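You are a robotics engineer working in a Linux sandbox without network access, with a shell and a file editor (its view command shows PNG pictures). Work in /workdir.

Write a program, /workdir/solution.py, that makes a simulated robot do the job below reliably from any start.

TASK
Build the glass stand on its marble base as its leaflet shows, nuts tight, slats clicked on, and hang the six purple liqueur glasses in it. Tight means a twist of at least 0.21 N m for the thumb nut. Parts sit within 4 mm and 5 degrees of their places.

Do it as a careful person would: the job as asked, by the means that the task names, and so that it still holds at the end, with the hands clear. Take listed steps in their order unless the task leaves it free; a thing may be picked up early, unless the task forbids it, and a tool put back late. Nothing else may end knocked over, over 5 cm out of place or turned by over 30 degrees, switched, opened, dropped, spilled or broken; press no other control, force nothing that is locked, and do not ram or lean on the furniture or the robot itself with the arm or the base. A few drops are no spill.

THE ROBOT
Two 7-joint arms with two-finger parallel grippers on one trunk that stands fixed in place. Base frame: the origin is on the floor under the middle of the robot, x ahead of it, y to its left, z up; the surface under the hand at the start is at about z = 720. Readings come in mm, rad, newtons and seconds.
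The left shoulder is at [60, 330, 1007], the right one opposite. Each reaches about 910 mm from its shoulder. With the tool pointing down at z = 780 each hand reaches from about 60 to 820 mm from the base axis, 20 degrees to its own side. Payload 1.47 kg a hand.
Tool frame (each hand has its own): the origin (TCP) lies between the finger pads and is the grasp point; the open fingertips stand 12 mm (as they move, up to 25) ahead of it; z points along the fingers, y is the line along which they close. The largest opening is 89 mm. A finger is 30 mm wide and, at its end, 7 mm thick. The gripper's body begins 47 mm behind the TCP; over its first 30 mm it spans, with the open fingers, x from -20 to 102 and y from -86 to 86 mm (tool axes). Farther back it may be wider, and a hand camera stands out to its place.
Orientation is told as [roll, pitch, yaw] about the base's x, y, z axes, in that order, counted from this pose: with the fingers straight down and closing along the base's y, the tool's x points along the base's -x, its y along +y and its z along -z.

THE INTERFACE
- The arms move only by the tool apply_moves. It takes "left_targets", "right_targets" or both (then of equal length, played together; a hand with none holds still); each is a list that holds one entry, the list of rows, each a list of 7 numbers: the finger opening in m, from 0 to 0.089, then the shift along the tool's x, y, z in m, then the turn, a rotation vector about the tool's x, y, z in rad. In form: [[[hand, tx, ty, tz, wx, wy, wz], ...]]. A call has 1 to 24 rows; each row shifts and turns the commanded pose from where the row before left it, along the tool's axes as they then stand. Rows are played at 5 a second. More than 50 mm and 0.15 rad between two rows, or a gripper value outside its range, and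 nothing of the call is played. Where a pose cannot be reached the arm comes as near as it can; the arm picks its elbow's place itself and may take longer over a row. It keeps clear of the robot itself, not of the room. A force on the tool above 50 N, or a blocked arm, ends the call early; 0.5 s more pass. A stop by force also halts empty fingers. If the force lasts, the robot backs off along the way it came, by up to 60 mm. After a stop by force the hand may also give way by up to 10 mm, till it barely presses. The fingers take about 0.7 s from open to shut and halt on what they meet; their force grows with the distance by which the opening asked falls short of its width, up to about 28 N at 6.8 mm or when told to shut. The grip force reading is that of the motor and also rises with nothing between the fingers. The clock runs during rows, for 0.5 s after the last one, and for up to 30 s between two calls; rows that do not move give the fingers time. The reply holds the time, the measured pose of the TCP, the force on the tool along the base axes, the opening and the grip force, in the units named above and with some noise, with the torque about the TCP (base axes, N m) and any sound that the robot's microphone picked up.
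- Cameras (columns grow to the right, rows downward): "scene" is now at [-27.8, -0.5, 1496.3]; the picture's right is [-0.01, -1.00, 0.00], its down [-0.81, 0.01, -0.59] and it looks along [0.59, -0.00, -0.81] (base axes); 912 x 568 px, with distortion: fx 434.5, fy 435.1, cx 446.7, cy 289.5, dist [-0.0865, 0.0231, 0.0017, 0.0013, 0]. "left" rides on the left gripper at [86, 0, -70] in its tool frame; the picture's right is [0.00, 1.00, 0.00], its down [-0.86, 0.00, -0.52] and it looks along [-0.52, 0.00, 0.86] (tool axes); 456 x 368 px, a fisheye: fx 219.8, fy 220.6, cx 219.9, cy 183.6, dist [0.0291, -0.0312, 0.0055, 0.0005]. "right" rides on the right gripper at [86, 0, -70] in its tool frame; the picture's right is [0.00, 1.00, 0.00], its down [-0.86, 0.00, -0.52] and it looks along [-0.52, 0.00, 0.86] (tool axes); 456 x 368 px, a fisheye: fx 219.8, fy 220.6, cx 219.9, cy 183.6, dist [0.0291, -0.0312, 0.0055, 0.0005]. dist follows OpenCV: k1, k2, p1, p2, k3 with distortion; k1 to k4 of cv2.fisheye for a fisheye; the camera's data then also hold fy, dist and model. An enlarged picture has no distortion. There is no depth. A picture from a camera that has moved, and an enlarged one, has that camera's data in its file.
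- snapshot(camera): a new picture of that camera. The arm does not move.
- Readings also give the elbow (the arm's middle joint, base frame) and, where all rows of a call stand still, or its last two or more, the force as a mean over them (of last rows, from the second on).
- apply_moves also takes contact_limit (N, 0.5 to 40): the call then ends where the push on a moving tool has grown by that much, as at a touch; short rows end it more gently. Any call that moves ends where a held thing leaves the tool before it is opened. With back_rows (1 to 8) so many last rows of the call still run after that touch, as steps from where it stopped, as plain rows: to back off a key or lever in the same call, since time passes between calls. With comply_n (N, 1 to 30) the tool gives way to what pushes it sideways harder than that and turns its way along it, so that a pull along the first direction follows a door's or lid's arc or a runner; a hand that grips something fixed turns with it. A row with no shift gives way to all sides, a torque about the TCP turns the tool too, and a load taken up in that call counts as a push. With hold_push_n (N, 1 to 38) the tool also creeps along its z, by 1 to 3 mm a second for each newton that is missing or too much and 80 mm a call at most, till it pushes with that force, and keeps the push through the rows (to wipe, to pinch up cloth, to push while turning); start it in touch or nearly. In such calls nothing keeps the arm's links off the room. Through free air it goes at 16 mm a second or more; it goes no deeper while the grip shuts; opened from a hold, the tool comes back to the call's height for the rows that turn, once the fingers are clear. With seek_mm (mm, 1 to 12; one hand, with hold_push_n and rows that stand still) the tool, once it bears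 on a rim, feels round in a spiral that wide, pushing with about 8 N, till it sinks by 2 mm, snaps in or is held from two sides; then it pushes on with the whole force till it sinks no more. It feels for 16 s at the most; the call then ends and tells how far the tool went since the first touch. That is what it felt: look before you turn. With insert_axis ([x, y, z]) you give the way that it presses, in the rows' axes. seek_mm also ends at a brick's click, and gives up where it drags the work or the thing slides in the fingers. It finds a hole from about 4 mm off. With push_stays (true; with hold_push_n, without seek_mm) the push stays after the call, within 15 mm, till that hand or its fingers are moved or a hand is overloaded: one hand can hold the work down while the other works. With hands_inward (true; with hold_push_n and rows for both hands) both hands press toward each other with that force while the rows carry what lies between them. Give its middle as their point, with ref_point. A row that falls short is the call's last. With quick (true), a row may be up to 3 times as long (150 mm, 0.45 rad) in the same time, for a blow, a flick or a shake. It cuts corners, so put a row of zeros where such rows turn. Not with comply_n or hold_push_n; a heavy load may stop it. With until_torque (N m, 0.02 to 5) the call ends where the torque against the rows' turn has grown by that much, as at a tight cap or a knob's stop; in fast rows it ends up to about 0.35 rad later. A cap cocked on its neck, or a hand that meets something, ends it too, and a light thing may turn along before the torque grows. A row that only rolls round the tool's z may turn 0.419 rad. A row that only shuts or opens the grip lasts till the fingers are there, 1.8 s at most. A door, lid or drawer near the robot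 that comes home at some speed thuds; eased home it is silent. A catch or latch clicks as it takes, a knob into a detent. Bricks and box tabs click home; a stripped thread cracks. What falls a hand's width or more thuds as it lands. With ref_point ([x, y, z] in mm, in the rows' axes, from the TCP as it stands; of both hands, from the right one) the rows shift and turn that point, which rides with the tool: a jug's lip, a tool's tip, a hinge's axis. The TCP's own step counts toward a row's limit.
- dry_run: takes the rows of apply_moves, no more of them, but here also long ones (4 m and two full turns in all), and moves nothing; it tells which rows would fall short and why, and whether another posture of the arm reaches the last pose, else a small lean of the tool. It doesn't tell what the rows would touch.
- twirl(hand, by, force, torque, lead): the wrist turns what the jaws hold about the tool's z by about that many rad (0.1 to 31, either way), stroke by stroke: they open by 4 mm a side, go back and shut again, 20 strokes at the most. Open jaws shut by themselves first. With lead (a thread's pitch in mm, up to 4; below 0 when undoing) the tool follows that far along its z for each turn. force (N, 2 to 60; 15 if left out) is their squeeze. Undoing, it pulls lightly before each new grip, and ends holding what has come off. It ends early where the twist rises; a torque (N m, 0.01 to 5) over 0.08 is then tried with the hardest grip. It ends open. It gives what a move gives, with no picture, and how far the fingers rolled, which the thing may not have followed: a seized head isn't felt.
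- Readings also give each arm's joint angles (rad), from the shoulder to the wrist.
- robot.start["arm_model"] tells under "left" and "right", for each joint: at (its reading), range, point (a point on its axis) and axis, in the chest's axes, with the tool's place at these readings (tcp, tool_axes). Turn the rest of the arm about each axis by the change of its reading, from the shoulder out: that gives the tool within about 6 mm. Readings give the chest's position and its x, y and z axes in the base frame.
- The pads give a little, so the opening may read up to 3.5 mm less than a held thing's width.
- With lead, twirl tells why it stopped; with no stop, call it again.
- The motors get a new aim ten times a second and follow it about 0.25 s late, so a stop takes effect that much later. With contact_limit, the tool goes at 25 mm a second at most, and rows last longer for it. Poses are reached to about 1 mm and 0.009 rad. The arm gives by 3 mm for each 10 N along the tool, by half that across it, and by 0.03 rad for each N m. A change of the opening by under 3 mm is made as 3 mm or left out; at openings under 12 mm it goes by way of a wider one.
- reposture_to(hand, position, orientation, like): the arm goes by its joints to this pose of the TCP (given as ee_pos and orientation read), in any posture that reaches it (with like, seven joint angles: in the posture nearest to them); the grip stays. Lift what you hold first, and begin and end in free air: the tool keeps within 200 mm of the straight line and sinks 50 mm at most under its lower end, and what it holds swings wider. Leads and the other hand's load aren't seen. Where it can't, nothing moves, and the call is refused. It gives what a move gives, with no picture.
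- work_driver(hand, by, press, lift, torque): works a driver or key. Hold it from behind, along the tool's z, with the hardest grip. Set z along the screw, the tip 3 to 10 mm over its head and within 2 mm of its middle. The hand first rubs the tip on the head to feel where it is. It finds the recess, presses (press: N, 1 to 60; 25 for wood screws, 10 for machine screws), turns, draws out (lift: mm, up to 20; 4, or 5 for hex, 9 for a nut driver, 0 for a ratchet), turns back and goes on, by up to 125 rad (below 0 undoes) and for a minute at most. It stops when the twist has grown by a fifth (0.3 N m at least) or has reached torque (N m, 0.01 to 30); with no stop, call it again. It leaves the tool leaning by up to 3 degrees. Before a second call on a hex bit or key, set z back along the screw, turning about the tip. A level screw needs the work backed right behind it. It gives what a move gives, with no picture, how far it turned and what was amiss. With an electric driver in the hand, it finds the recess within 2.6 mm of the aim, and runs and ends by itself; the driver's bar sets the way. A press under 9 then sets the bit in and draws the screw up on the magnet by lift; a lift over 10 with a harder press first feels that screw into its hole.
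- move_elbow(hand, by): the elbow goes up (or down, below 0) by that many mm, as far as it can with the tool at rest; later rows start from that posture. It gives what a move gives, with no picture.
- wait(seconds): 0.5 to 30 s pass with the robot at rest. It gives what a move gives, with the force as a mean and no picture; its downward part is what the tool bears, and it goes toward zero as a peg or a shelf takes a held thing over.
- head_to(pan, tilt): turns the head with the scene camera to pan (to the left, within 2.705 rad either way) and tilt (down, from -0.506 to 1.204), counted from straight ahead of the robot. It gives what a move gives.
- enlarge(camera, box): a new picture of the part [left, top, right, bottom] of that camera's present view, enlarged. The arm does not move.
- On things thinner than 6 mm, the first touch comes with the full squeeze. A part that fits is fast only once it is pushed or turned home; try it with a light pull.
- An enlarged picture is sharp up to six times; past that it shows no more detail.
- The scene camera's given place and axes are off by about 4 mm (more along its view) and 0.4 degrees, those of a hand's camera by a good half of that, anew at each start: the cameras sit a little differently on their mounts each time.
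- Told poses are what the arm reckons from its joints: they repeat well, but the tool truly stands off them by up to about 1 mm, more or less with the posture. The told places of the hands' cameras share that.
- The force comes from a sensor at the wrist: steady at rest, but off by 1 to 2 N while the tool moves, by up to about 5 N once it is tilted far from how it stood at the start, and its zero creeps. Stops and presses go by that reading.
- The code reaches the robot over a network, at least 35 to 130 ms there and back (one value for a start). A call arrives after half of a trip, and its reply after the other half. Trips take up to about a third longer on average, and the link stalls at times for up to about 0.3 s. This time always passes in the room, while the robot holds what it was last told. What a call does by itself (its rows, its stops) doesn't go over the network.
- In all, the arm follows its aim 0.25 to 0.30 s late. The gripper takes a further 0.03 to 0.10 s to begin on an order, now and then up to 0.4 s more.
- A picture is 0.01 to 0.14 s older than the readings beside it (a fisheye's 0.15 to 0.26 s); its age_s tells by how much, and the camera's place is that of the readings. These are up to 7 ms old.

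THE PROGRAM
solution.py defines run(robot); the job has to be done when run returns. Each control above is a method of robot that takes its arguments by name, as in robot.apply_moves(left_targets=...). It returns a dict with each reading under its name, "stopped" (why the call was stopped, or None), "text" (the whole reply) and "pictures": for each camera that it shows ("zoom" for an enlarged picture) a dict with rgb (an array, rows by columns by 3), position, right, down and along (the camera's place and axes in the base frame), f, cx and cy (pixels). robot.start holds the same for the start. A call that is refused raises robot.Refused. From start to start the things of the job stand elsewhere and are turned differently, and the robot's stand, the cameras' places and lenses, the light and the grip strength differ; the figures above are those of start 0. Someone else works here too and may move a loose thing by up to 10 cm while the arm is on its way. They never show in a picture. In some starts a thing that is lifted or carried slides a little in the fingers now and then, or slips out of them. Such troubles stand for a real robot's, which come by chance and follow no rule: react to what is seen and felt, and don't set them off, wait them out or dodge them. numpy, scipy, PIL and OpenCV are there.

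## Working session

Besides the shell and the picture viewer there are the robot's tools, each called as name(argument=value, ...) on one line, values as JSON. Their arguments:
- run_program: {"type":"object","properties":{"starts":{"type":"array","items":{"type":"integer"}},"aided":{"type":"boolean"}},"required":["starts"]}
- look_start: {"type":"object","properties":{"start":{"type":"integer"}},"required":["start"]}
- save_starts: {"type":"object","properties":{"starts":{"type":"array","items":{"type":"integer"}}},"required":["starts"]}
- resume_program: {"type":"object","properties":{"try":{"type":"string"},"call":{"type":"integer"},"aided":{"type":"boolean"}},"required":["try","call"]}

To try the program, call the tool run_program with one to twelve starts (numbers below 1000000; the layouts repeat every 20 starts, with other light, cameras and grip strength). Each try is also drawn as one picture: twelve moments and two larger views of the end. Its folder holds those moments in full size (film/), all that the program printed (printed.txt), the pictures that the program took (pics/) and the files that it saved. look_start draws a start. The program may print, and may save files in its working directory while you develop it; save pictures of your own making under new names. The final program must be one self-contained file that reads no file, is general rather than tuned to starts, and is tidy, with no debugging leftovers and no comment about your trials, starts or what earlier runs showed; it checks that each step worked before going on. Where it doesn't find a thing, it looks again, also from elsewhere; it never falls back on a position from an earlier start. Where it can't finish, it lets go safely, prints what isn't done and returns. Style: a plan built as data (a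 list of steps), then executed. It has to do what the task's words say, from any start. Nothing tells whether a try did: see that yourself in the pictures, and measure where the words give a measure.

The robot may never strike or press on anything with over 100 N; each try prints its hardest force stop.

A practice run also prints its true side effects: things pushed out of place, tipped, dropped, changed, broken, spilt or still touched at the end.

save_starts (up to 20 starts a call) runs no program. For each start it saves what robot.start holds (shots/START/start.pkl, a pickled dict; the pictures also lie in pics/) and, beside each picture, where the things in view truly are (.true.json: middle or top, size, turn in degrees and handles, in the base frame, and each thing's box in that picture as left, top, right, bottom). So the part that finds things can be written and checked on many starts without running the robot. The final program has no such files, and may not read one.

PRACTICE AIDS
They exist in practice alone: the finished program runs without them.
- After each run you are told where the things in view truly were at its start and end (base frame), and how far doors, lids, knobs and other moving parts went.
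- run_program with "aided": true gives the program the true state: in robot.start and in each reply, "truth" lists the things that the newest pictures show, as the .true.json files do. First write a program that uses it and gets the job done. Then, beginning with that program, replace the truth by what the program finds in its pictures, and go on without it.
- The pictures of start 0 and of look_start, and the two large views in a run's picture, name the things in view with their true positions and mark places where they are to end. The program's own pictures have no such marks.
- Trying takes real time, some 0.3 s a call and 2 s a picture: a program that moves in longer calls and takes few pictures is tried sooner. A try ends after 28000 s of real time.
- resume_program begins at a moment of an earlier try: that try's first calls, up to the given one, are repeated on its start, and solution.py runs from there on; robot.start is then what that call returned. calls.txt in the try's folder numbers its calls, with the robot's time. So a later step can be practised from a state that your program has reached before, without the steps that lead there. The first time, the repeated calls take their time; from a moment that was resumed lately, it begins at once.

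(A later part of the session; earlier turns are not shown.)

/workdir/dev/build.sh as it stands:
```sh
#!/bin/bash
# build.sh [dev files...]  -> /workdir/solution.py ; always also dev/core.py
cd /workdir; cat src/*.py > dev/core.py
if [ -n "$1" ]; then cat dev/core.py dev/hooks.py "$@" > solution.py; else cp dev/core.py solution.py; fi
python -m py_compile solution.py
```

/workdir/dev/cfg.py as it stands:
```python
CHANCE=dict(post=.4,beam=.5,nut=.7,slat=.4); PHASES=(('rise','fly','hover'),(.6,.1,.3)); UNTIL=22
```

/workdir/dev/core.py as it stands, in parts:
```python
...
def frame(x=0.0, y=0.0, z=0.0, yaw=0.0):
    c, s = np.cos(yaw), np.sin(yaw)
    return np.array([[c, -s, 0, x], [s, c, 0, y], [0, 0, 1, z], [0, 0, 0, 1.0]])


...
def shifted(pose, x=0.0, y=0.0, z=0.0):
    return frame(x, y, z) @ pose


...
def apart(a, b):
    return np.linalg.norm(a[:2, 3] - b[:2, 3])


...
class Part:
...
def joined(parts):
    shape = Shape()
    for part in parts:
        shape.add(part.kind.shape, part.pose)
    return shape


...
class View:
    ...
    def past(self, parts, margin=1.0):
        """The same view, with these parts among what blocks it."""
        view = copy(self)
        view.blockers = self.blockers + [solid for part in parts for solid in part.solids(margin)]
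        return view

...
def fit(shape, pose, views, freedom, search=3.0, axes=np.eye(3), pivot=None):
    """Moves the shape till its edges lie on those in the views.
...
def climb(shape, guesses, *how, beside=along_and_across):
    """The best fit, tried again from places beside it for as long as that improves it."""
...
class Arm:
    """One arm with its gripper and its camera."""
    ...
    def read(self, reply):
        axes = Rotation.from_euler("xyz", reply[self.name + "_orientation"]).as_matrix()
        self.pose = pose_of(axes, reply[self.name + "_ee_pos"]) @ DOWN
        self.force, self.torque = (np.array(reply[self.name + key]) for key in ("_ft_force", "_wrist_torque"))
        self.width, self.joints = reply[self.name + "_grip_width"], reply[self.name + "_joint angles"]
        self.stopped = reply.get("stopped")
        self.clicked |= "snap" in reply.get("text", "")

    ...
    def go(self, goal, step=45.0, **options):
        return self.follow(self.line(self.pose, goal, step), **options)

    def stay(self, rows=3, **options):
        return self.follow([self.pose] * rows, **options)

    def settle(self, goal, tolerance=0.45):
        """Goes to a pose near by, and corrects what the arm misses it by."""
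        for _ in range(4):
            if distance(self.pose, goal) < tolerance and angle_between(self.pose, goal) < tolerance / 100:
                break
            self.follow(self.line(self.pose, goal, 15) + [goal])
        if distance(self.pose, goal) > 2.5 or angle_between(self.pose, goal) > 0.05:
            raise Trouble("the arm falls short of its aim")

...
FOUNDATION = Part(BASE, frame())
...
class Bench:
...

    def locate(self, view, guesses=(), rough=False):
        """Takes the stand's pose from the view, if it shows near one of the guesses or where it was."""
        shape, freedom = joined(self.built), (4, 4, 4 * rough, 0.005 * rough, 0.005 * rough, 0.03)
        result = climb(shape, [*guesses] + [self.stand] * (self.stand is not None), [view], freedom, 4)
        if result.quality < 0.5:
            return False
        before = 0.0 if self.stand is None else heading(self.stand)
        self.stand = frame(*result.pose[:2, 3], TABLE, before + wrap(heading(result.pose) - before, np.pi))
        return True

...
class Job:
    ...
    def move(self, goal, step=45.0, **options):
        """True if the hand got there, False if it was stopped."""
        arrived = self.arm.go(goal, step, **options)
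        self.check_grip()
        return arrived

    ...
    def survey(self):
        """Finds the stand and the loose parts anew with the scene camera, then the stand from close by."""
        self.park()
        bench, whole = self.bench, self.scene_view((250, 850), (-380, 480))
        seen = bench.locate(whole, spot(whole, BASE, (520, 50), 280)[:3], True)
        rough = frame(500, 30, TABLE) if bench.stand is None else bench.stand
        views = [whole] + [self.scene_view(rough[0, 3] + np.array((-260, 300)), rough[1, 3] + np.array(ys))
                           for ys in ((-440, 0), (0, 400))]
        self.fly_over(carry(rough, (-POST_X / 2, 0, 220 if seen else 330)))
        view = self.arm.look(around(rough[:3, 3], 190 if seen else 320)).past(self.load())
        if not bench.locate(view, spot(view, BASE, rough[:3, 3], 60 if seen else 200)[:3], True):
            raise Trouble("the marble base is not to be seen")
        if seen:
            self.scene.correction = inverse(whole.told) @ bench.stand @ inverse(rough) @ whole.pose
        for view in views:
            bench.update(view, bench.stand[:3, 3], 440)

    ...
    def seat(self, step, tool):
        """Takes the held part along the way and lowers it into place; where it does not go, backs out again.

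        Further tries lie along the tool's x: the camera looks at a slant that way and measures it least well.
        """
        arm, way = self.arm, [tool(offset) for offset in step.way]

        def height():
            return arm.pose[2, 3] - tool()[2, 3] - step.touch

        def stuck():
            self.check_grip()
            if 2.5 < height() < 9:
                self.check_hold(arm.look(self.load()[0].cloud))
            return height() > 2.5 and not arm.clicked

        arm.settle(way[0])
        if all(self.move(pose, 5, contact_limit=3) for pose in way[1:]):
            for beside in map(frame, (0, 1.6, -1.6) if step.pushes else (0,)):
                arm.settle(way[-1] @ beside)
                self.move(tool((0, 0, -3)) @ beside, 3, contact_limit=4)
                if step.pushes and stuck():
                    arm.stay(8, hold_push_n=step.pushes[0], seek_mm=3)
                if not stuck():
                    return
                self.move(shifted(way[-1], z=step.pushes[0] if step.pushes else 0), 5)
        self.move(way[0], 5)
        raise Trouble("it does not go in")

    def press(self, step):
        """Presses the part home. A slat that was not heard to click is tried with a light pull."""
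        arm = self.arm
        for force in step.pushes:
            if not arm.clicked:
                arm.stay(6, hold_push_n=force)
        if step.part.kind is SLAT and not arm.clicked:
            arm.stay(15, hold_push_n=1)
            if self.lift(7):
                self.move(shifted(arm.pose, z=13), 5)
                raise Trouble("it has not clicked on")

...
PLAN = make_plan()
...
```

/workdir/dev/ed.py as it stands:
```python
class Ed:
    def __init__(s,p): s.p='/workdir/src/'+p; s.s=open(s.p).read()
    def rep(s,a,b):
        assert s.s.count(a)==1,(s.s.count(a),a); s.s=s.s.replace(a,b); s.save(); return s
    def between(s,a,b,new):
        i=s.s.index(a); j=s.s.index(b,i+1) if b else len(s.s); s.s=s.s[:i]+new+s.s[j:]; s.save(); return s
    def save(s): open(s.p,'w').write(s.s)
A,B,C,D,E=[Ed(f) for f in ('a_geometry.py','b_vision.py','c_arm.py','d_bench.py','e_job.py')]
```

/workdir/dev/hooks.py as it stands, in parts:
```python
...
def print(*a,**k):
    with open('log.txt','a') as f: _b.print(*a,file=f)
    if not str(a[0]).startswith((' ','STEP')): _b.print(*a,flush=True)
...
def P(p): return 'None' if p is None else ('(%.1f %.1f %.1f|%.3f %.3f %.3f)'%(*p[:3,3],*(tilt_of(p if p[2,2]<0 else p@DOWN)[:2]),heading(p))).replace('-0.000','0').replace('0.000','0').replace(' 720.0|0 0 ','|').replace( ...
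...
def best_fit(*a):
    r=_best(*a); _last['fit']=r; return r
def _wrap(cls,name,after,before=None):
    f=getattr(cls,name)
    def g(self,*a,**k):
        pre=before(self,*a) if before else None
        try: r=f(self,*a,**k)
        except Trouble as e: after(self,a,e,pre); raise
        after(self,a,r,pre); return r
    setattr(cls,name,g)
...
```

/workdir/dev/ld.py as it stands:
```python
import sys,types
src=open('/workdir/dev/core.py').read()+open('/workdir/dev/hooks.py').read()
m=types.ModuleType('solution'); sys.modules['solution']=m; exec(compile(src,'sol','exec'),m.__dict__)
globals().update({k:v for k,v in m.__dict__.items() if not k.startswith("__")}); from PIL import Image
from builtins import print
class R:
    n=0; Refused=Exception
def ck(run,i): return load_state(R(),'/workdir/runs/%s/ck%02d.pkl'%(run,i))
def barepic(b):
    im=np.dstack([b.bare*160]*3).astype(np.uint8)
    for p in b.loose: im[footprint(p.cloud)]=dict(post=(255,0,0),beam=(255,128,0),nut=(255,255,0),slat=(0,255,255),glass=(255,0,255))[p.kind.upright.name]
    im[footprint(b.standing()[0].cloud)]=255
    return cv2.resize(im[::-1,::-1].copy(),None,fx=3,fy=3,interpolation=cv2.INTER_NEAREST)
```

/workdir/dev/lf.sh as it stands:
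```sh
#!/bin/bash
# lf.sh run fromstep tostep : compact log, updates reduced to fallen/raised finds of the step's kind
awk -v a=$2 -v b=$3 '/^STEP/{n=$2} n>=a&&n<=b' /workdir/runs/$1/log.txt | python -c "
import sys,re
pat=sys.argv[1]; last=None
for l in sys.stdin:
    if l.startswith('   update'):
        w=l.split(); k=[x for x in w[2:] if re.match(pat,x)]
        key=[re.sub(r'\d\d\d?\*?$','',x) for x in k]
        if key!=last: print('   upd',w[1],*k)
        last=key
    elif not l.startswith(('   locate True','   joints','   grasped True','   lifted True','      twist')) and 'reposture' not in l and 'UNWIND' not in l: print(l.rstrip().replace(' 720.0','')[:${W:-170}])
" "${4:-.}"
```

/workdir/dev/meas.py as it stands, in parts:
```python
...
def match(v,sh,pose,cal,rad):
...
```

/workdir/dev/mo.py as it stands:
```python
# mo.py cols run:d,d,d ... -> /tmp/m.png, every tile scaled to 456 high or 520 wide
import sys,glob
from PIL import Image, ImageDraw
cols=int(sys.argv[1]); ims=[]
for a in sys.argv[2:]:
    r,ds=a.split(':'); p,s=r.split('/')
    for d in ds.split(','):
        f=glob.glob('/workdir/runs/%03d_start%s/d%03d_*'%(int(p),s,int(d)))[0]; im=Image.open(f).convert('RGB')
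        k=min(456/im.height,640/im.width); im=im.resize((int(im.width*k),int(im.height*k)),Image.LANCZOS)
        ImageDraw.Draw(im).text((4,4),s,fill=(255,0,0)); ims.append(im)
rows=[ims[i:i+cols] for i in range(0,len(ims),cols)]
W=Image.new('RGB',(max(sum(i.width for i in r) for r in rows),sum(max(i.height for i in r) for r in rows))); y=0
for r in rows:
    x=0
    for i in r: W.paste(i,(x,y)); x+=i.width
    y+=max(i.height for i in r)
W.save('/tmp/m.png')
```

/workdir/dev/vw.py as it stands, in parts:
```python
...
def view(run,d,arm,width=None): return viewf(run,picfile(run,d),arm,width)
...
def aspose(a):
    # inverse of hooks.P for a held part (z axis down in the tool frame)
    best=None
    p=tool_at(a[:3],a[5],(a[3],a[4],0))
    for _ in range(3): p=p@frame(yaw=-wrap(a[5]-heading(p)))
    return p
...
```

```bash
cd /workdir; cat > /tmp/e.py <<'EOF'
from ed import *
E.rep('''                self.move(shifted(way[-1], z=step.pushes[0] if step.pushes else 0), 5)
''','''                arm.ease_off()
                self.move(way[-1], 5)
''')
E.rep("            arm.stay(15, hold_push_n=1)\n","            arm.ease_off()\n")
C.rep('''    def settle(self''','''    def ease_off(self):
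        """Lets a push die away; the arm, being springy, would otherwise keep it up for part of the next move."""
        self.stay(15, hold_push_n=1)

    def settle(self''')
EOF
cd dev; PYTHONPATH=. python /tmp/e.py; cd ..; cat > dev/u7.py <<'EOF'
def run(robot):
    arm=Arm.__new__(Arm); arm.robot=robot; arm.name='right'; arm.side=-1; arm.clicked=False; arm.read(robot.start); arm.opening=15
    arm.shoulder=np.array([60,-330,1007.])
    P_=lambda t:_b.print(t,P(arm.pose),arm.force,flush=True)
    P_('start')
    arm.ease_off(); P_('eased'); s=arm.pose
    arm.go(shifted(arm.pose,z=7)); arm.stay(1); P_('up')
    arm.go(s,5,contact_limit=6); P_('down')
EOF
dev/build.sh dev/u7.py
```

```text
(no output)
```

resume_program(try="036_start205", call=697)

```text
start 205: the program ran to its end; ended at 1181 s after 4 calls; force stops 0; side effects: stems beam is still touched; picture: runs/038_start205/film.png
truly, at the start (base frame, mm): 
truly, at the end (base frame, mm): 
start (449.2 -3.2 896.8|-.017 -.010 -.093) [-10.6  -6.5  35.7]
eased (448.9 -7.4 897.2|-.012 -.006 -.093) [-0.2 -1.   0.5]
up (448.2 -7.0 903.6|-.012 -.006 -.093) [-0.4 -0.8 -0.5]
down (449.8 -7.1 897.1|-.012 -.006 -.093) [-0.3 -1.1 -0.5]
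```

```bash
cd /workdir; dev/build.sh dev/none.py; mkdir -p data/src039; cp src/*.py data/src039/
du -sh runs; df -h . | tail -1
```

```text
3.0G	runs
/dev/vda        252G  4.8G   77G   6% /
```

run_program(starts=[212,213,214,215,216,217,218,219,225,245,220,230])

```text
start 212: the program ran to its end; ended at 1144 s after 760 calls; force stops 0; side effects: none; picture: runs/039_start212/film.png
truly, at the start (base frame, mm): 
truly, at the end (base frame, mm): marble base middle [532.0, -31.0, 740.0], turned -86.0 degrees; square post middle [650.0, -23.0, 811.0], turned 92.0 degrees; square post middle [415.0, -38.0, 811.0], turned -88.0 degrees; cross beam middle [533.0, -31.0, 868.0], turned -86.0 degrees; purple liqueur glass middle [581.0, 20.0, 826.0], turned 94.0 degrees; purple liqueur glass middle [537.0, -78.0, 826.0], turned 28.0 degrees; purple liqueur glass middle [589.0, -76.0, 826.0], turned 49.0 degrees; purple liqueur glass middle [485.0, -82.0, 826.0], turned 52.0 degrees; purple liqueur glass middle [478.0, 13.0, 826.0], turned 58.0 degrees; purple liqueur glass middle [530.0, 17.0, 826.0], turned 50.0 degrees; thumb nut middle [415.0, -38.0, 877.0], turned -80.0 degrees; thumb nut middle [650.0, -23.0, 877.0], turned -51.0 degrees; hanger slat middle [611.0, -26.0, 881.0], turned 94.0 degrees; hanger slat middle [559.0, -30.0, 881.0], turned 94.0 degrees; hanger slat middle [455.0, -36.0, 881.0], turned 94.0 degrees; hanger slat middle [507.0, -33.0, 881.0], turned 94.0 degrees
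The stand is built and the six glasses hang in it.
END call 760 t 1144 real 1239

start 213: the program ran to its end; ended at 1122 s after 761 calls; force stops 0; side effects: none; picture: runs/039_start213/film.png
truly, at the start (base frame, mm): 
truly, at the end (base frame, mm): marble base middle [510.0, 108.0, 740.0], turned -87.0 degrees; square post middle [392.0, 101.0, 811.0], turned 91.0 degrees; square post middle [628.0, 114.0, 811.0], turned -178.0 degrees; cross beam middle [511.0, 107.0, 868.0], turned -87.0 degrees; purple liqueur glass middle [565.0, 61.0, 826.0], turned 18.0 degrees; purple liqueur glass middle [462.0, 56.0, 826.0], turned 81.0 degrees; purple liqueur glass middle [514.0, 58.0, 826.0], turned 92.0 degrees; purple liqueur glass middle [509.0, 154.0, 826.0], turned 25.0 degrees; purple liqueur glass middle [457.0, 152.0, 826.0], turned 32.0 degrees; purple liqueur glass middle [560.0, 158.0, 826.0], turned 76.0 degrees; thumb nut middle [628.0, 114.0, 877.0], turned 69.0 degrees; thumb nut middle [392.0, 101.0, 877.0], turned -142.0 degrees; hanger slat middle [589.0, 111.0, 881.0], turned 93.0 degrees; hanger slat middle [485.0, 106.0, 881.0], turned -87.0 degrees; hanger slat middle [537.0, 108.0, 881.0], turned -87.0 degrees; hanger slat middle [433.0, 103.0, 881.0], turned 93.0 degrees
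The arm finds no room here to change its posture.
The stand is built and the six glasses hang in it.
END call 761 t 1122 real 1224

start 214: the program ran to its end; ended at 1162 s after 780 calls; force stops 0; side effects: none; picture: runs/039_start214/film.png
truly, at the start (base frame, mm): 
truly, at the end (base frame, mm): marble base middle [501.0, -14.0, 740.0], turned -91.0 degrees; square post middle [618.0, -18.0, 811.0], turned -93.0 degrees; square post middle [383.0, -11.0, 811.0], turned -93.0 degrees; cross beam middle [501.0, -15.0, 868.0], turned -91.0 degrees; purple liqueur glass middle [552.0, -64.0, 826.0], turned 88.0 degrees; purple liqueur glass middle [499.0, -62.0, 826.0], turned -2.0 degrees; purple liqueur glass middle [448.0, -61.0, 826.0], turned 12.0 degrees; purple liqueur glass middle [555.0, 31.0, 826.0], turned 67.0 degrees; purple liqueur glass middle [502.0, 33.0, 826.0], turned 55.0 degrees; purple liqueur glass middle [450.0, 34.0, 826.0], turned 54.0 degrees; thumb nut middle [383.0, -11.0, 877.0], turned 127.0 degrees; thumb nut middle [618.0, -18.0, 877.0], turned 125.0 degrees; hanger slat middle [579.0, -17.0, 881.0], turned 89.0 degrees; hanger slat middle [527.0, -15.0, 881.0], turned 89.0 degrees; hanger slat middle [475.0, -14.0, 881.0], turned 88.0 degrees; hanger slat middle [423.0, -13.0, 881.0], turned -92.0 degrees
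The stand is built and the six glasses hang in it.
END call 780 t 1162 real 1256

start 215: the program ran to its end; ended at 1082 s after 738 calls; force stops 0; side effects: none; picture: runs/039_start215/film.png
truly, at the start (base frame, mm): 
truly, at the end (base frame, mm): marble base middle [430.0, 21.0, 740.0], turned -89.0 degrees; square post middle [548.0, 23.0, 811.0], turned -91.0 degrees; square post middle [312.0, 20.0, 811.0], turned 179.0 degrees; cross beam middle [430.0, 21.0, 868.0], turned -89.0 degrees; purple liqueur glass middle [482.0, -26.0, 826.0], turned -20.0 degrees; purple liqueur glass middle [431.0, -29.0, 826.0], turned -22.0 degrees; purple liqueur glass middle [379.0, -29.0, 826.0], turned 2.0 degrees; purple liqueur glass middle [377.0, 69.0, 826.0], turned 46.0 degrees; purple liqueur glass middle [429.0, 70.0, 826.0], turned 46.0 degrees; purple liqueur glass middle [481.0, 69.0, 826.0], turned 68.0 degrees; thumb nut middle [312.0, 20.0, 877.0], turned -54.0 degrees; thumb nut middle [548.0, 23.0, 877.0], turned -82.0 degrees; hanger slat middle [508.0, 22.0, 881.0], turned -89.0 degrees; hanger slat middle [456.0, 22.0, 881.0], turned 91.0 degrees; hanger slat middle [352.0, 20.0, 881.0], turned 91.0 degrees; hanger slat middle [404.0, 21.0, 881.0], turned 91.0 degrees
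The stand is built and the six glasses hang in it.
END call 738 t 1082 real 1223

start 216: the program ran to its end; ended at 1141 s after 743 calls; force stops 0; side effects: none; picture: runs/039_start216/film.png
truly, at the start (base frame, mm): 
truly, at the end (base frame, mm): marble base middle [424.0, -20.0, 740.0], turned -90.0 degrees; square post middle [306.0, -20.0, 811.0], turned 178.0 degrees; square post middle [542.0, -20.0, 811.0], turned 89.0 degrees; cross beam middle [425.0, -20.0, 868.0], turned -90.0 degrees; purple liqueur glass middle [373.0, -69.0, 826.0], turned 26.0 degrees; purple liqueur glass middle [425.0, -68.0, 826.0], turned 9.0 degrees; purple liqueur glass middle [477.0, -68.0, 826.0], turned 19.0 degrees; purple liqueur glass middle [476.0, 29.0, 826.0], turned 72.0 degrees; purple liqueur glass middle [424.0, 28.0, 826.0], turned 73.0 degrees; purple liqueur glass middle [373.0, 28.0, 826.0], turned 67.0 degrees; thumb nut middle [542.0, -20.0, 877.0], turned -54.0 degrees; thumb nut middle [306.0, -20.0, 877.0], turned -83.0 degrees; hanger slat middle [347.0, -20.0, 881.0], turned 90.0 degrees; hanger slat middle [503.0, -20.0, 881.0], turned 91.0 degrees; hanger slat middle [451.0, -20.0, 881.0], turned 91.0 degrees; hanger slat middle [399.0, -20.0, 881.0], turned -90.0 degrees
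The stand is built and the six glasses hang in it.
END call 743 t 1140 real 1255

start 217: the program ran to its end; ended at 1116 s after 763 calls; force stops 0; side effects: none; picture: runs/039_start217/film.png
truly, at the start (base frame, mm): 
truly, at the end (base frame, mm): marble base middle [499.0, 47.0, 740.0], turned -90.0 degrees; square post middle [381.0, 48.0, 811.0], turned 178.0 degrees; square post middle [617.0, 47.0, 811.0], turned 178.0 degrees; cross beam middle [500.0, 47.0, 868.0], turned -90.0 degrees; purple liqueur glass middle [552.0, -2.0, 826.0], turned 117.0 degrees; purple liqueur glass middle [499.0, -2.0, 826.0], turned -20.0 degrees; purple liqueur glass middle [448.0, -1.0, 826.0], turned -1.0 degrees; purple liqueur glass middle [553.0, 94.0, 826.0], turned 85.0 degrees; purple liqueur glass middle [448.0, 95.0, 826.0], turned 47.0 degrees; purple liqueur glass middle [500.0, 94.0, 826.0], turned 65.0 degrees; thumb nut middle [381.0, 48.0, 877.0], turned -114.0 degrees; thumb nut middle [617.0, 47.0, 877.0], turned -176.0 degrees; hanger slat middle [578.0, 47.0, 881.0], turned 90.0 degrees; hanger slat middle [422.0, 47.0, 881.0], turned -91.0 degrees; hanger slat middle [526.0, 47.0, 881.0], turned 90.0 degrees; hanger slat middle [474.0, 47.0, 881.0], turned -90.0 degrees
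The stand is built and the six glasses hang in it.
END call 763 t 1116 real 1230

start 218: the program ran to its end; ended at 1288 s after 818 calls; force stops 0; side effects: none; picture: runs/039_start218/film.png
truly, at the start (base frame, mm): 
truly, at the end (base frame, mm): marble base middle [477.0, -27.0, 740.0], turned -84.0 degrees; square post middle [594.0, -15.0, 811.0], turned -176.0 degrees; square post middle [359.0, -39.0, 811.0], turned -176.0 degrees; cross beam middle [478.0, -27.0, 868.0], turned -84.0 degrees; purple liqueur glass middle [430.0, -80.0, 826.0], turned -46.0 degrees; purple liqueur glass middle [482.0, -75.0, 826.0], turned 28.0 degrees; purple liqueur glass middle [534.0, -70.0, 826.0], turned 51.0 degrees; purple liqueur glass middle [524.0, 27.0, 826.0], turned 58.0 degrees; purple liqueur glass middle [421.0, 15.0, 826.0], turned 47.0 degrees; purple liqueur glass middle [473.0, 21.0, 826.0], turned 50.0 degrees; thumb nut middle [594.0, -15.0, 877.0], turned 161.0 degrees; thumb nut middle [359.0, -39.0, 877.0], turned 40.0 degrees; hanger slat middle [400.0, -35.0, 881.0], turned 96.0 degrees; hanger slat middle [555.0, -19.0, 881.0], turned 96.0 degrees; hanger slat middle [504.0, -24.0, 881.0], turned 96.0 degrees; hanger slat middle [452.0, -30.0, 881.0], turned -84.0 degrees
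Trying to lay the beam on the studs: the beam slipped out of the fingers.
The stand is built and the six glasses hang in it.
END call 818 t 1288 real 1436

start 219: the program ran to its end; ended at 1118 s after 786 calls; force stops 0; side effects: none; picture: runs/039_start219/film.png
truly, at the start (base frame, mm): 
truly, at the end (base frame, mm): marble base middle [457.0, 84.0, 740.0], turned -91.0 degrees; square post middle [574.0, 82.0, 811.0], turned 87.0 degrees; square post middle [339.0, 87.0, 811.0], turned 177.0 degrees; cross beam middle [457.0, 84.0, 868.0], turned -91.0 degrees; purple liqueur glass middle [509.0, 35.0, 826.0], turned 82.0 degrees; purple liqueur glass middle [456.0, 35.0, 826.0], turned -1.0 degrees; purple liqueur glass middle [406.0, 133.0, 826.0], turned -4.0 degrees; purple liqueur glass middle [510.0, 131.0, 826.0], turned 57.0 degrees; purple liqueur glass middle [405.0, 35.0, 826.0], turned 67.0 degrees; purple liqueur glass middle [458.0, 133.0, 826.0], turned 40.0 degrees; thumb nut middle [574.0, 82.0, 877.0], turned -175.0 degrees; thumb nut middle [339.0, 87.0, 877.0], turned 94.0 degrees; hanger slat middle [535.0, 82.0, 881.0], turned 89.0 degrees; hanger slat middle [483.0, 83.0, 881.0], turned -91.0 degrees; hanger slat middle [431.0, 85.0, 881.0], turned -91.0 degrees; hanger slat middle [379.0, 86.0, 881.0], turned 89.0 degrees
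The stand is built and the six glasses hang in it.
END call 786 t 1118 real 1262

start 225: the program ran to its end; ended at 1075 s after 752 calls; force stops 0; side effects: none; picture: runs/039_start225/film.png
truly, at the start (base frame, mm): 
truly, at the end (base frame, mm): marble base middle [525.0, -15.0, 740.0], turned -95.0 degrees; square post middle [642.0, -26.0, 811.0], turned -97.0 degrees; square post middle [407.0, -4.0, 811.0], turned 173.0 degrees; cross beam middle [524.0, -16.0, 868.0], turned -95.0 degrees; purple liqueur glass middle [572.0, -69.0, 826.0], turned -7.0 degrees; purple liqueur glass middle [520.0, -63.0, 826.0], turned 19.0 degrees; purple liqueur glass middle [468.0, -57.0, 826.0], turned 17.0 degrees; purple liqueur glass middle [580.0, 27.0, 826.0], turned 76.0 degrees; purple liqueur glass middle [529.0, 32.0, 826.0], turned 53.0 degrees; purple liqueur glass middle [477.0, 38.0, 826.0], turned 61.0 degrees; thumb nut middle [407.0, -4.0, 877.0], turned 30.0 degrees; thumb nut middle [642.0, -26.0, 877.0], turned 61.0 degrees; hanger slat middle [498.0, -13.0, 881.0], turned 84.0 degrees; hanger slat middle [602.0, -23.0, 881.0], turned -95.0 degrees; hanger slat middle [550.0, -18.0, 881.0], turned 85.0 degrees; hanger slat middle [447.0, -9.0, 881.0], turned -95.0 degrees
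The stand is built and the six glasses hang in it.
END call 752 t 1075 real 1186

start 245: the program ran to its end; ended at 1145 s after 757 calls; force stops 0; side effects: none; picture: runs/039_start245/film.png
truly, at the start (base frame, mm): 
truly, at the end (base frame, mm): marble base middle [525.0, -15.0, 740.0], turned -95.0 degrees; square post middle [642.0, -26.0, 811.0], turned -97.0 degrees; square post middle [407.0, -4.0, 811.0], turned 173.0 degrees; cross beam middle [525.0, -16.0, 868.0], turned -95.0 degrees; purple liqueur glass middle [573.0, -69.0, 826.0], turned 5.0 degrees; purple liqueur glass middle [521.0, -63.0, 826.0], turned 15.0 degrees; purple liqueur glass middle [469.0, -60.0, 826.0], turned 14.0 degrees; purple liqueur glass middle [581.0, 28.0, 826.0], turned 80.0 degrees; purple liqueur glass middle [530.0, 33.0, 826.0], turned 54.0 degrees; purple liqueur glass middle [478.0, 38.0, 826.0], turned 63.0 degrees; thumb nut middle [407.0, -4.0, 877.0], turned 60.0 degrees; thumb nut middle [642.0, -26.0, 877.0], turned 60.0 degrees; hanger slat middle [499.0, -13.0, 881.0], turned 85.0 degrees; hanger slat middle [603.0, -22.0, 881.0], turned -95.0 degrees; hanger slat middle [551.0, -18.0, 881.0], turned 85.0 degrees; hanger slat middle [448.0, -9.0, 881.0], turned -95.0 degrees
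The stand is built and the six glasses hang in it.
END call 757 t 1145 real 1238

start 220: the program ran to its end; ended at 1409 s after 867 calls; force stops 0; side effects: none; picture: runs/039_start220/film.png
truly, at the start (base frame, mm): 
truly, at the end (base frame, mm): marble base middle [546.0, -11.0, 740.0], turned -87.0 degrees; square post middle [664.0, -6.0, 811.0], turned -179.0 degrees; square post middle [428.0, -17.0, 811.0], turned -179.0 degrees; cross beam middle [547.0, -12.0, 868.0], turned -87.0 degrees; purple liqueur glass middle [602.0, -57.0, 826.0], turned -19.0 degrees; purple liqueur glass middle [496.0, -63.0, 826.0], turned 2.0 degrees; purple liqueur glass middle [549.0, -59.0, 826.0], turned 63.0 degrees; purple liqueur glass middle [544.0, 36.0, 826.0], turned 51.0 degrees; purple liqueur glass middle [493.0, 33.0, 826.0], turned 93.0 degrees; purple liqueur glass middle [596.0, 38.0, 826.0], turned 37.0 degrees; thumb nut middle [664.0, -6.0, 877.0], turned 67.0 degrees; thumb nut middle [428.0, -17.0, 877.0], turned 128.0 degrees; hanger slat middle [521.0, -13.0, 881.0], turned 93.0 degrees; hanger slat middle [573.0, -11.0, 881.0], turned -87.0 degrees; hanger slat middle [625.0, -8.0, 881.0], turned 94.0 degrees; hanger slat middle [469.0, -16.0, 881.0], turned -88.0 degrees
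Trying to stand the near post in its socket: the post slipped out of the fingers.
Trying to click on slat 2: it does not go in.
The stand is built and the six glasses hang in it.
END call 867 t 1409 real 1608

start 230: the program ran to its end; ended at 1196 s after 818 calls; force stops 0; side effects: none; picture: runs/039_start230/film.png
truly, at the start (base frame, mm): 
truly, at the end (base frame, mm): marble base middle [519.0, -42.0, 740.0], turned -88.0 degrees; square post middle [401.0, -45.0, 811.0], turned 180.0 degrees; square post middle [637.0, -39.0, 811.0], turned -180.0 degrees; cross beam middle [519.0, -42.0, 868.0], turned 92.0 degrees; purple liqueur glass middle [573.0, -89.0, 826.0], turned -9.0 degrees; purple liqueur glass middle [469.0, -92.0, 826.0], turned 56.0 degrees; purple liqueur glass middle [521.0, -90.0, 826.0], turned 74.0 degrees; purple liqueur glass middle [466.0, 3.0, 826.0], turned 70.0 degrees; purple liqueur glass middle [518.0, 6.0, 826.0], turned 63.0 degrees; purple liqueur glass middle [569.0, 7.0, 826.0], turned 70.0 degrees; thumb nut middle [637.0, -39.0, 877.0], turned 8.0 degrees; thumb nut middle [401.0, -45.0, 877.0], turned 157.0 degrees; hanger slat middle [493.0, -43.0, 881.0], turned -88.0 degrees; hanger slat middle [597.0, -39.0, 881.0], turned 92.0 degrees; hanger slat middle [545.0, -41.0, 881.0], turned 92.0 degrees; hanger slat middle [441.0, -45.0, 881.0], turned -88.0 degrees
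The stand is built and the six glasses hang in it.
END call 818 t 1196 real 1284
```

```bash
cd /workdir; W=230 dev/lf.sh 039_start220 10 11 '^xx' | grep -v "upd" | head -50; python - <<'EOF'
import glob,re
for f in sorted(glob.glob('runs/03[69]*/log.txt')):
    tw={7:[],9:[]}; snap=0
    for l in open(f):
        if l.startswith('STEP'): s=int(l.split()[1])
        if 'twist' in l and s in tw: tw[s].append(float(l.split()[1]))
        snap+='snap' in l
    print(f[5:17],[round(max(v),2) for v in tw.values()],snap,end='; ')
EOF
```

```text
STEP 10 click on slat 1  call 394 t 690 real 815
   grasp right slat (656.0 -194.5|1.512) tool (656.0 -194.5 754.3|0 0 -1.630) room 47.9 play 9 wrist 1.85
   close (656.0 -194.5|1.512) -> (655.6 -194.5|1.513) q0.94 d63
   hold  (-0.1 0.2 34.2|-.005 -.003 .003) -> (-0.3 -.0 34.4|-.005 -.003 .003) q0.90 d64
   hold  (-0.3 -.0 34.4|-.005 -.003 .003) -> (-0.4 0.5 34.4|-.006 -.002 .002) q0.93 d65
   hold  (-0.4 0.5 34.4|-.006 -.002 .002) -> (-0.6 0.1 34.1|-.006 -.002 .002) q0.91 d67
   aim  (545.8 -11.7|0.050) -> (545.5 -12.1|0.044) q0.86 d[68]
      #426  cont=4 [623.4, -8.9, 912.9] F [1.8, -0.5, -0.4] w 23.9 | row 6 (right hand): TOUCH |
   hold  (-0.6 0.1 34.1|-.006 -.002 .002) -> (-0.3 0.1 34.1|-.007 -.002 .001) q0.94 d69
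      #429  hold=12 seek=3 [624.8, -11.3, 904.9] F [1.6, 2.0, 3.6] w 23.9 |  | the right tool went since the first touch: [1.6, -2.4, -0.7]
   seated  (624.8 -11.3 904.9|0.008 .011 .073) home (623.1 -8.5 904.1|-.007 .001 .045)
      #430  hold=12 [624.7, -10.9, 904.6] F [-1.2, 0.5, 11.9] w 23.9 |  |
      #431  hold=20 [624.2, -9.4, 903.2] F [-4.1, -0.1, 19.5] w 23.9 |  | heard: snap
   measure (623.4 -8.7 870.0|0 0 .044) -> (624.2 -9.2 869.7|0.014 .004 .059) q0.97 d[70]
STEP 11 click on slat 2  call 435 t 764 real 903
   grasp right slat (387.5 -289.3|2.888) tool (387.5 -289.3 754.3|0 0 -0.253) room 27.8 play 9 wrist 0.38
   close (387.5 -289.3|2.888) -> (387.7 -289.9|2.889) q0.93 d72
   hold  (-0.4 -0.1 34.2|0 -.004 0) -> (-0.5 -.0 34.4|-.002 -.003 .002) q0.89 d73
   hold  (-0.5 -.0 34.4|-.002 -.003 .002) -> (-0.7 0.2 34.1|-.004 -.003 .001) q0.88 d74
   hold  (-0.7 0.2 34.1|-.004 -.003 .001) -> (-0.6 0.1 34.0|-.004 -.003 .001) q0.91 d76
   aim  (524.2 -11.3|0.042) -> (529.0 -13.5|0.043) q0.71 d[77]
      #473  cont=4 [554.3, -11.6, 918.0] F [0.7, -0.3, 0.7] w 23.9 | row 4 (right hand): TOUCH |
      #474  hold=12 seek=3 [555.8, -13.9, 917.6] F [1.3, 1.8, 7.5] w 23.9 |  | the right tool went since the first touch: [1.3, -2.8, -0.4]
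      #475  hold=1 [554.8, -17.0, 917.3] F [0.6, -0.5, 2.1] w 23.9 |  |
      #481  cont=4 [553.1, -12.6, 917.4] F [0.8, -0.5, 0.4] w 23.9 | row 4 (right hand): TOUCH |
      #482  hold=12 seek=3 [553.1, -7.5, 917.2] F [-2.8, -2.6, 9.3] w 23.9 |  | the right tool went since the first touch: [-0.2, 4.1, -0.3]
      #483  hold=1 [552.7, -8.6, 917.0] F [1.1, -1.0, 0.8] w 23.9 |  |
      #489  cont=4 [555.8, -12.3, 917.0] F [0.8, -0.8, 0.4] w 23.9 | row 4 (right hand): TOUCH |
      #490  hold=12 seek=3 [557.7, -10.6, 916.6] F [-2.1, 0.8, 7.3] w 23.9 |  | the right tool went since the first touch: [1.8, 1.0, -0.4]
      #491  hold=1 [558.3, -13.5, 916.5] F [1.2, -0.1, 0.4] w 23.9 |  |
   seated it does not go in (555.0 -12.1 921.9|0.002 .002 .045) home (554.5 -12.4 904.0|-.004 .003 .044)
Trying to click on slat 2: it does not go in.
   hold  (-0.6 0.1 34.0|-.004 -.003 .001) -> (-0.7 -0.1 33.4|-.002 -.037 0) q0.88 d83
   hold  (-0.7 -0.1 33.4|-.002 -.037 0) -> (-0.8 0.1 33.3|-.002 -.038 -.001) q0.91 d85
   aim  (545.4 -12.1|0.047) -> (546.2 -12.3|0.044) q0.90 d[86]
      #518  cont=4 [572.7, -10.4, 904.3] F [1.0, -0.4, 1.0] w 23.9 | row 8 (right hand): TOUCH |
   seated  (572.7 -10.4 904.3|0 .040 .051) home (572.7 -11.2 903.3|-.004 .038 .043)
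      #519  hold=12 [573.2, -10.0, 903.9] F [-1.4, -1.9, 12.2] w 23.9 |  |
      #520  hold=20 [572.6, -8.9, 902.6] F [-5.0, -3.6, 19.4] w 23.9 |  | heard: snap
   measure (572.2 -11.1 870.0|0 0 .044) -> (572.4 -10.5 869.8|0.004 .003 .050) q0.97 d[87]
036_start200 [0.33, 0.36] 4; 036_start201 [0.35, 0.35] 4; 036_start202 [0.35, 0.33] 4; 036_start203 [0.34, 0.36] 4; 036_start204 [0.33, 0.32] 4; 036_start205 [0.33, 0.3] 4; 036_start206 [0.33, 0.27] 4; 036_start207 [0.39, 0.34] 4; 036_start208 [0.31, 0.31] 4; 036_start209 [0.36, 0.35] 4; 036_start210 [0.37, 0.34] 4; 036_start211 [0.37, 0.41] 4; 039_start212 [0.34, 0.37] 4; 039_start213 [0.36, 0.37] 4; 039_start214 [0.34, 0.29] 4; 039_start215 [0.35, 0.34] 4; 039_start216 [0.37, 0.33] 4; 039_start217 [0.4, 0.31] 4; 039_start218 [0.36, 0.36] 4; 039_start219 [0.33, 0.34] 4; 039_start220 [0.37, 0.38] 4; 039_start225 [0.35, 0.36] 4; 039_start230 [0.37, 0.35] 4; 039_start245 [0.38, 0.34] 4; 
```

```bash
cd /workdir; python - <<'EOF'
import glob,re,numpy as np
def nums(s): return [float(x) for x in re.findall(r'-?\d*\.?\d+',s)]
qs={}
for f in sorted(glob.glob('runs/03*/log.txt')):
    for l in open(f):
        if l.startswith('STEP'): s=int(l.split()[1])
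        m=re.match(r'   locate (\w+) \((.*?)\) -> \((.*?)\) q([\d.]+)',l)
        if m:
            a,b=nums(m[2]),nums(m[3]); qs.setdefault(s,[]).append(float(m[4]))
            if s>2 and (np.hypot(a[0]-b[0],a[1]-b[1])>5 or m[1]=='False') and '205' not in f: print(f[5:17],s,l.strip())
for s in qs: print(s,np.percentile(qs[s],[0,10,50]).round(2),end='; ')
EOF
cd dev; python mo.py 3 39/220:66,75,77
```

```text
033_start162 6 locate False (418.0 69.8|0.003) -> (418.0 69.8|0.003) q0.42 d[142]
033_start166 6 locate False (485.7 33.7|-.008) -> (485.7 33.7|-.008) q0.41 d[82]
033_start166 6 locate False (485.7 33.7|-.008) -> (485.7 33.7|-.008) q0.47 d[83]
033_start166 6 locate True (485.7 33.7|-.008) -> (541.8 118.0|-0.562) q0.55 d[84]
033_start166 6 locate False (541.8 118.0|-0.562) -> (541.8 118.0|-0.562) q0.43 d[95]
033_start166 6 locate False (541.8 118.0|-0.562) -> (541.8 118.0|-0.562) q0.48 d[96]
033_start166 6 locate False (543.8 117.7|-0.562) -> (543.8 117.7|-0.562) q0.42 d[102]
033_start171 6 locate False (446.8 129.7|-.086) -> (446.8 129.7|-.086) q0.38 d[89]
033_start171 6 locate True (446.8 129.7|-.086) -> (478.6 235.9|-0.461) q0.52 d[90]
033_start171 6 locate False (478.6 235.9|-0.461) -> (478.6 235.9|-0.461) q0.48 d[91]
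033_start171 6 locate False (478.9 235.9|-0.461) -> (478.9 235.9|-0.461) q0.49 d[93]
033_start173 6 locate False (509.8 106.4|0.052) -> (509.8 106.4|0.052) q0.42 d[96]
033_start173 6 locate False (509.8 106.4|0.052) -> (509.8 106.4|0.052) q0.48 d[97]
033_start173 6 locate True (509.8 106.4|0.052) -> (536.1 214.9|-0.374) q0.49 d[98]
033_start173 6 locate False (536.1 214.9|-0.374) -> (536.1 214.9|-0.374) q0.44 d[121]
033_start173 6 locate False (536.1 214.9|-0.374) -> (536.1 214.9|-0.374) q0.47 d[122]
033_start173 6 locate False (537.8 214.2|-0.375) -> (537.8 214.2|-0.375) q0.41 d[128]
039_start220 11 locate True (545.5 -12.1|0.044) -> (524.2 -11.3|0.042) q0.64 d[75]
039_start220 11 locate True (529.0 -13.5|0.043) -> (542.8 -9.9|0.045) q0.90 d[78]
1 [0.91 0.94 0.96]; 99 [0.85 0.93 0.95]; 3 [0.84 0.92 0.98]; 4 [0.72 0.92 0.97]; 5 [0.62 0.89 0.98]; 6 [0.38 0.5  0.84]; 8 [0.72 0.76 0.89]; 10 [0.65 0.8  0.95]; 11 [0.58 0.77 0.9 ]; 12 [0.69 0.77 0.84]; 13 [0.41 0.67 0.81]; 14 [0.53 0.73 0.79]; 15 [0.48 0.5  0.58]; 16 [0.48 0.52 0.59]; 17 [0.46 0.53 0.74]; 18 [0.44 0.45 0.49]; 19 [0.43 0.5  0.61]; 2 [0.31 0.85 0.96]; 0 [0.97 0.97 0.98]; 
```

View /tmp/m.png

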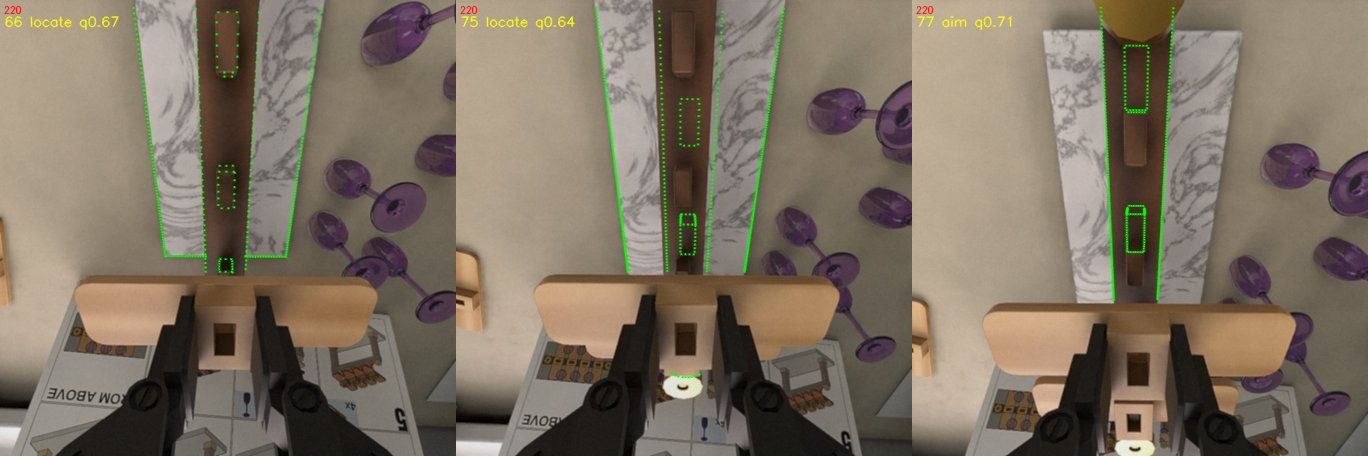

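```bash
cd /workdir/dev; cat > t32.py <<'EOF'
from vw import *
import sys,os
os.chdir('/tmp')
for f in sorted(glob.glob('/workdir/runs/039_*/log.txt')+['/workdir/runs/036_start205/log.txt'])[int(sys.argv[1])::2]:
    run=f.split('/')[-2]; prev=''
    for l in open(f):
        if l.startswith('STEP'): i=int(l.split()[1])
        m=re.match(r'   grasp (\w+) ',l)
        if m: arm=m[1]
        m=re.match(r'   hold  \((.*?)\) -> \((.*?)\)',l)
        if m: hold=aspose(nums(m[2]))
        m=re.match(r'   locate \w+ \((.*?)\) -> \((.*?)\) q([\d.]+) d\[(\d+)\]',l)
        if m and PLAN[i].way and prev.startswith('   hold'):
            step=PLAN[i]; k=step.part.kind; a=nums(m[1]); sh=joined([FOUNDATION]+[s.part for s in PLAN[:i] if s.way]); st=frame(a[0],a[1],720,a[2])
            v,tool=view(run,int(m[4]),arm,k.grips[0][0]); v=v.past([Part(k,tool@hold)]); res=[]
            for fr in ((4,4,0,0,0,.03),(4,4,4,.005,.005,.03),(4,4,4,.01,.01,.03)):
                r=fit(sh,st,[v],fr,4); w=max(fit(sh,st@frame(*o),[v],fr,4).quality for o in ((22,0),(-22,0),(0,22),(0,-22)))
                res+=[r.quality,w,apart(r.pose,st)]
            print(i,*np.round(res,2),flush=True)
EOF
(python t32.py 0 > /tmp/o0 2>&1 & python t32.py 1 > /tmp/o1 2>&1; wait); cat /tmp/o0 /tmp/o1 | python -c "
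import sys,numpy as np
np.set_printoptions(precision=2,suppress=True,linewidth=170)
a=np.loadtxt(sys.stdin)
for i in np.unique(a[:,0]):
    b=a[a[:,0]==i][:,1:]; print(int(i),*['true %.2f/%.2f false<%.2f d<%.1f |'%(b[:,j].min(),np.median(b[:,j]),b[:,j+1].max(),b[:,j+2].max()) for j in (0,3,6)])
"
```

```text
<string>:4: UserWarning: loadtxt: input contained no data: "<_io.TextIOWrapper name='<stdin>' mode='r' encoding='utf-8'>"
Traceback (most recent call last):
  File "<string>", line 5, in <module>
    for i in np.unique(a[:,0]):
                       ~^^^^^
IndexError: too many indices for array: array is 1-dimensional, but 2 were indexed
```

```bash
cd /workdir/dev; echo "        prev=l" >> t32.py; (python t32.py 0 > /tmp/o0 2>&1 & python t32.py 1 > /tmp/o1 2>&1; wait); cat > /tmp/sum.py <<'EOF'
import sys,numpy as np
a=np.loadtxt(sys.stdin)
for i in np.unique(a[:,0]):
    b=a[a[:,0]==i][:,1:]; print(int(i),*['true %.2f/%.2f false<%.2f d<%.1f |'%(b[:,j].min(),np.median(b[:,j]),b[:,j+1].max(),b[:,j+2].max()) for j in (0,3,6)])
EOF
cat /tmp/o0 /tmp/o1 | python /tmp/sum.py
```

```text
3 true 0.95/0.99 false<0.67 d<1.7 | true 0.98/0.99 false<0.68 d<1.7 | true 0.97/0.99 false<0.69 d<1.7 |
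4 true 0.96/0.98 false<0.69 d<1.5 | true 0.96/0.99 false<0.70 d<1.6 | true 0.96/0.99 false<0.70 d<1.6 |
5 true 0.96/1.00 false<0.97 d<1.3 | true 1.00/1.00 false<0.97 d<1.6 | true 1.00/1.00 false<0.97 d<1.6 |
6 true 0.62/0.86 false<0.79 d<2.4 | true 0.82/0.94 false<0.78 d<1.3 | true 0.81/0.93 false<0.79 d<1.4 |
8 true 0.83/0.90 false<0.71 d<3.1 | true 0.85/0.91 false<0.72 d<3.4 | true 0.87/0.92 false<0.72 d<3.5 |
10 true 0.57/0.94 false<0.84 d<1.9 | true 0.94/0.96 false<0.84 d<1.8 | true 0.95/0.96 false<0.84 d<1.8 |
11 true 0.50/0.88 false<0.85 d<2.6 | true 0.86/0.93 false<0.85 d<1.5 | true 0.91/0.94 false<0.85 d<1.7 |
12 true 0.64/0.83 false<0.63 d<1.8 | true 0.86/0.87 false<0.65 d<1.8 | true 0.85/0.88 false<0.64 d<1.9 |
13 true 0.38/0.79 false<0.55 d<1.5 | true 0.39/0.82 false<0.56 d<1.6 | true 0.39/0.81 false<0.54 d<2.0 |
14 true 0.69/0.80 false<0.44 d<1.9 | true 0.79/0.83 false<0.43 d<1.4 | true 0.80/0.84 false<0.43 d<1.5 |
15 true 0.72/0.83 false<0.42 d<1.6 | true 0.83/0.85 false<0.42 d<2.0 | true 0.83/0.86 false<0.42 d<2.3 |
16 true 0.71/0.79 false<0.46 d<1.5 | true 0.77/0.82 false<0.44 d<2.1 | true 0.80/0.83 false<0.46 d<2.6 |
17 true 0.71/0.75 false<0.40 d<1.6 | true 0.72/0.77 false<0.42 d<1.7 | true 0.72/0.79 false<0.40 d<1.9 |
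18 true 0.72/0.78 false<0.40 d<1.8 | true 0.74/0.80 false<0.40 d<2.1 | true 0.75/0.81 false<0.41 d<2.6 |
19 true 0.71/0.74 false<0.44 d<1.2 | true 0.75/0.78 false<0.44 d<2.2 | true 0.77/0.80 false<0.49 d<2.6 |
```

```bash
cd /workdir; cat > /tmp/e.py <<'EOF'
from ed import *
D.between("    def locate(self","        if result.quality < 0.5:",'''    def locate(self, view, guesses=()):
        """Takes the stand's pose from the view: about where it was, unless it fits clearly better elsewhere."""
        shape, how = joined(self.built), ([view], (4, 4, 4, 0.007, 0.007, 0.03), 4)
        known = [] if self.stand is None else [self.stand]
        unmoved, result = best_fit(shape, known, *how), climb(shape, [*guesses, *known], *how)
        if result.quality < unmoved.quality + 0.06:
            result = unmoved
''')
E.rep("280)[:3], True)","280)[:3])").rep("else 200)[:3], True):","else 200)[:3]):")
EOF
cd dev; PYTHONPATH=. python /tmp/e.py; cd ..; python - <<'EOF'
s=open('/workdir/dev/hooks.py').read()
s=s.replace("def _wrap(","_climb=climb\ndef climb(*a,**k):\n    r=_climb(*a,**k); _last['fit']=r; return r\ndef _wrap(",1)
open('/workdir/dev/hooks.py','w').write(s)
EOF
grep -n "locate(" src/*.py; dev/build.sh dev/drop3.py dev/cfg.py; awk 'length>120{print FILENAME": "FNR}' src/*.py
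```

```text
src/d_bench.py:122:    def locate(self, view, guesses=()):
src/e_job.py:132:        seen = bench.locate(whole, spot(whole, BASE, (520, 50), 280)[:3])
src/e_job.py:138:        if not bench.locate(view, spot(view, BASE, rough[:3, 3], 60 if seen else 200)[:3]):
src/e_job.py:387:        if not bench.locate(arm.look(around(tool[:3, 3], 150))) or apart(before, bench.stand) > 4:
src/e_job.py:396:        if not bench.locate(arm.look(around(guess[:3, 3], 170)), [guess]):
src/e_job.py:487:        if not bench.locate(view.past(self.load())):
```

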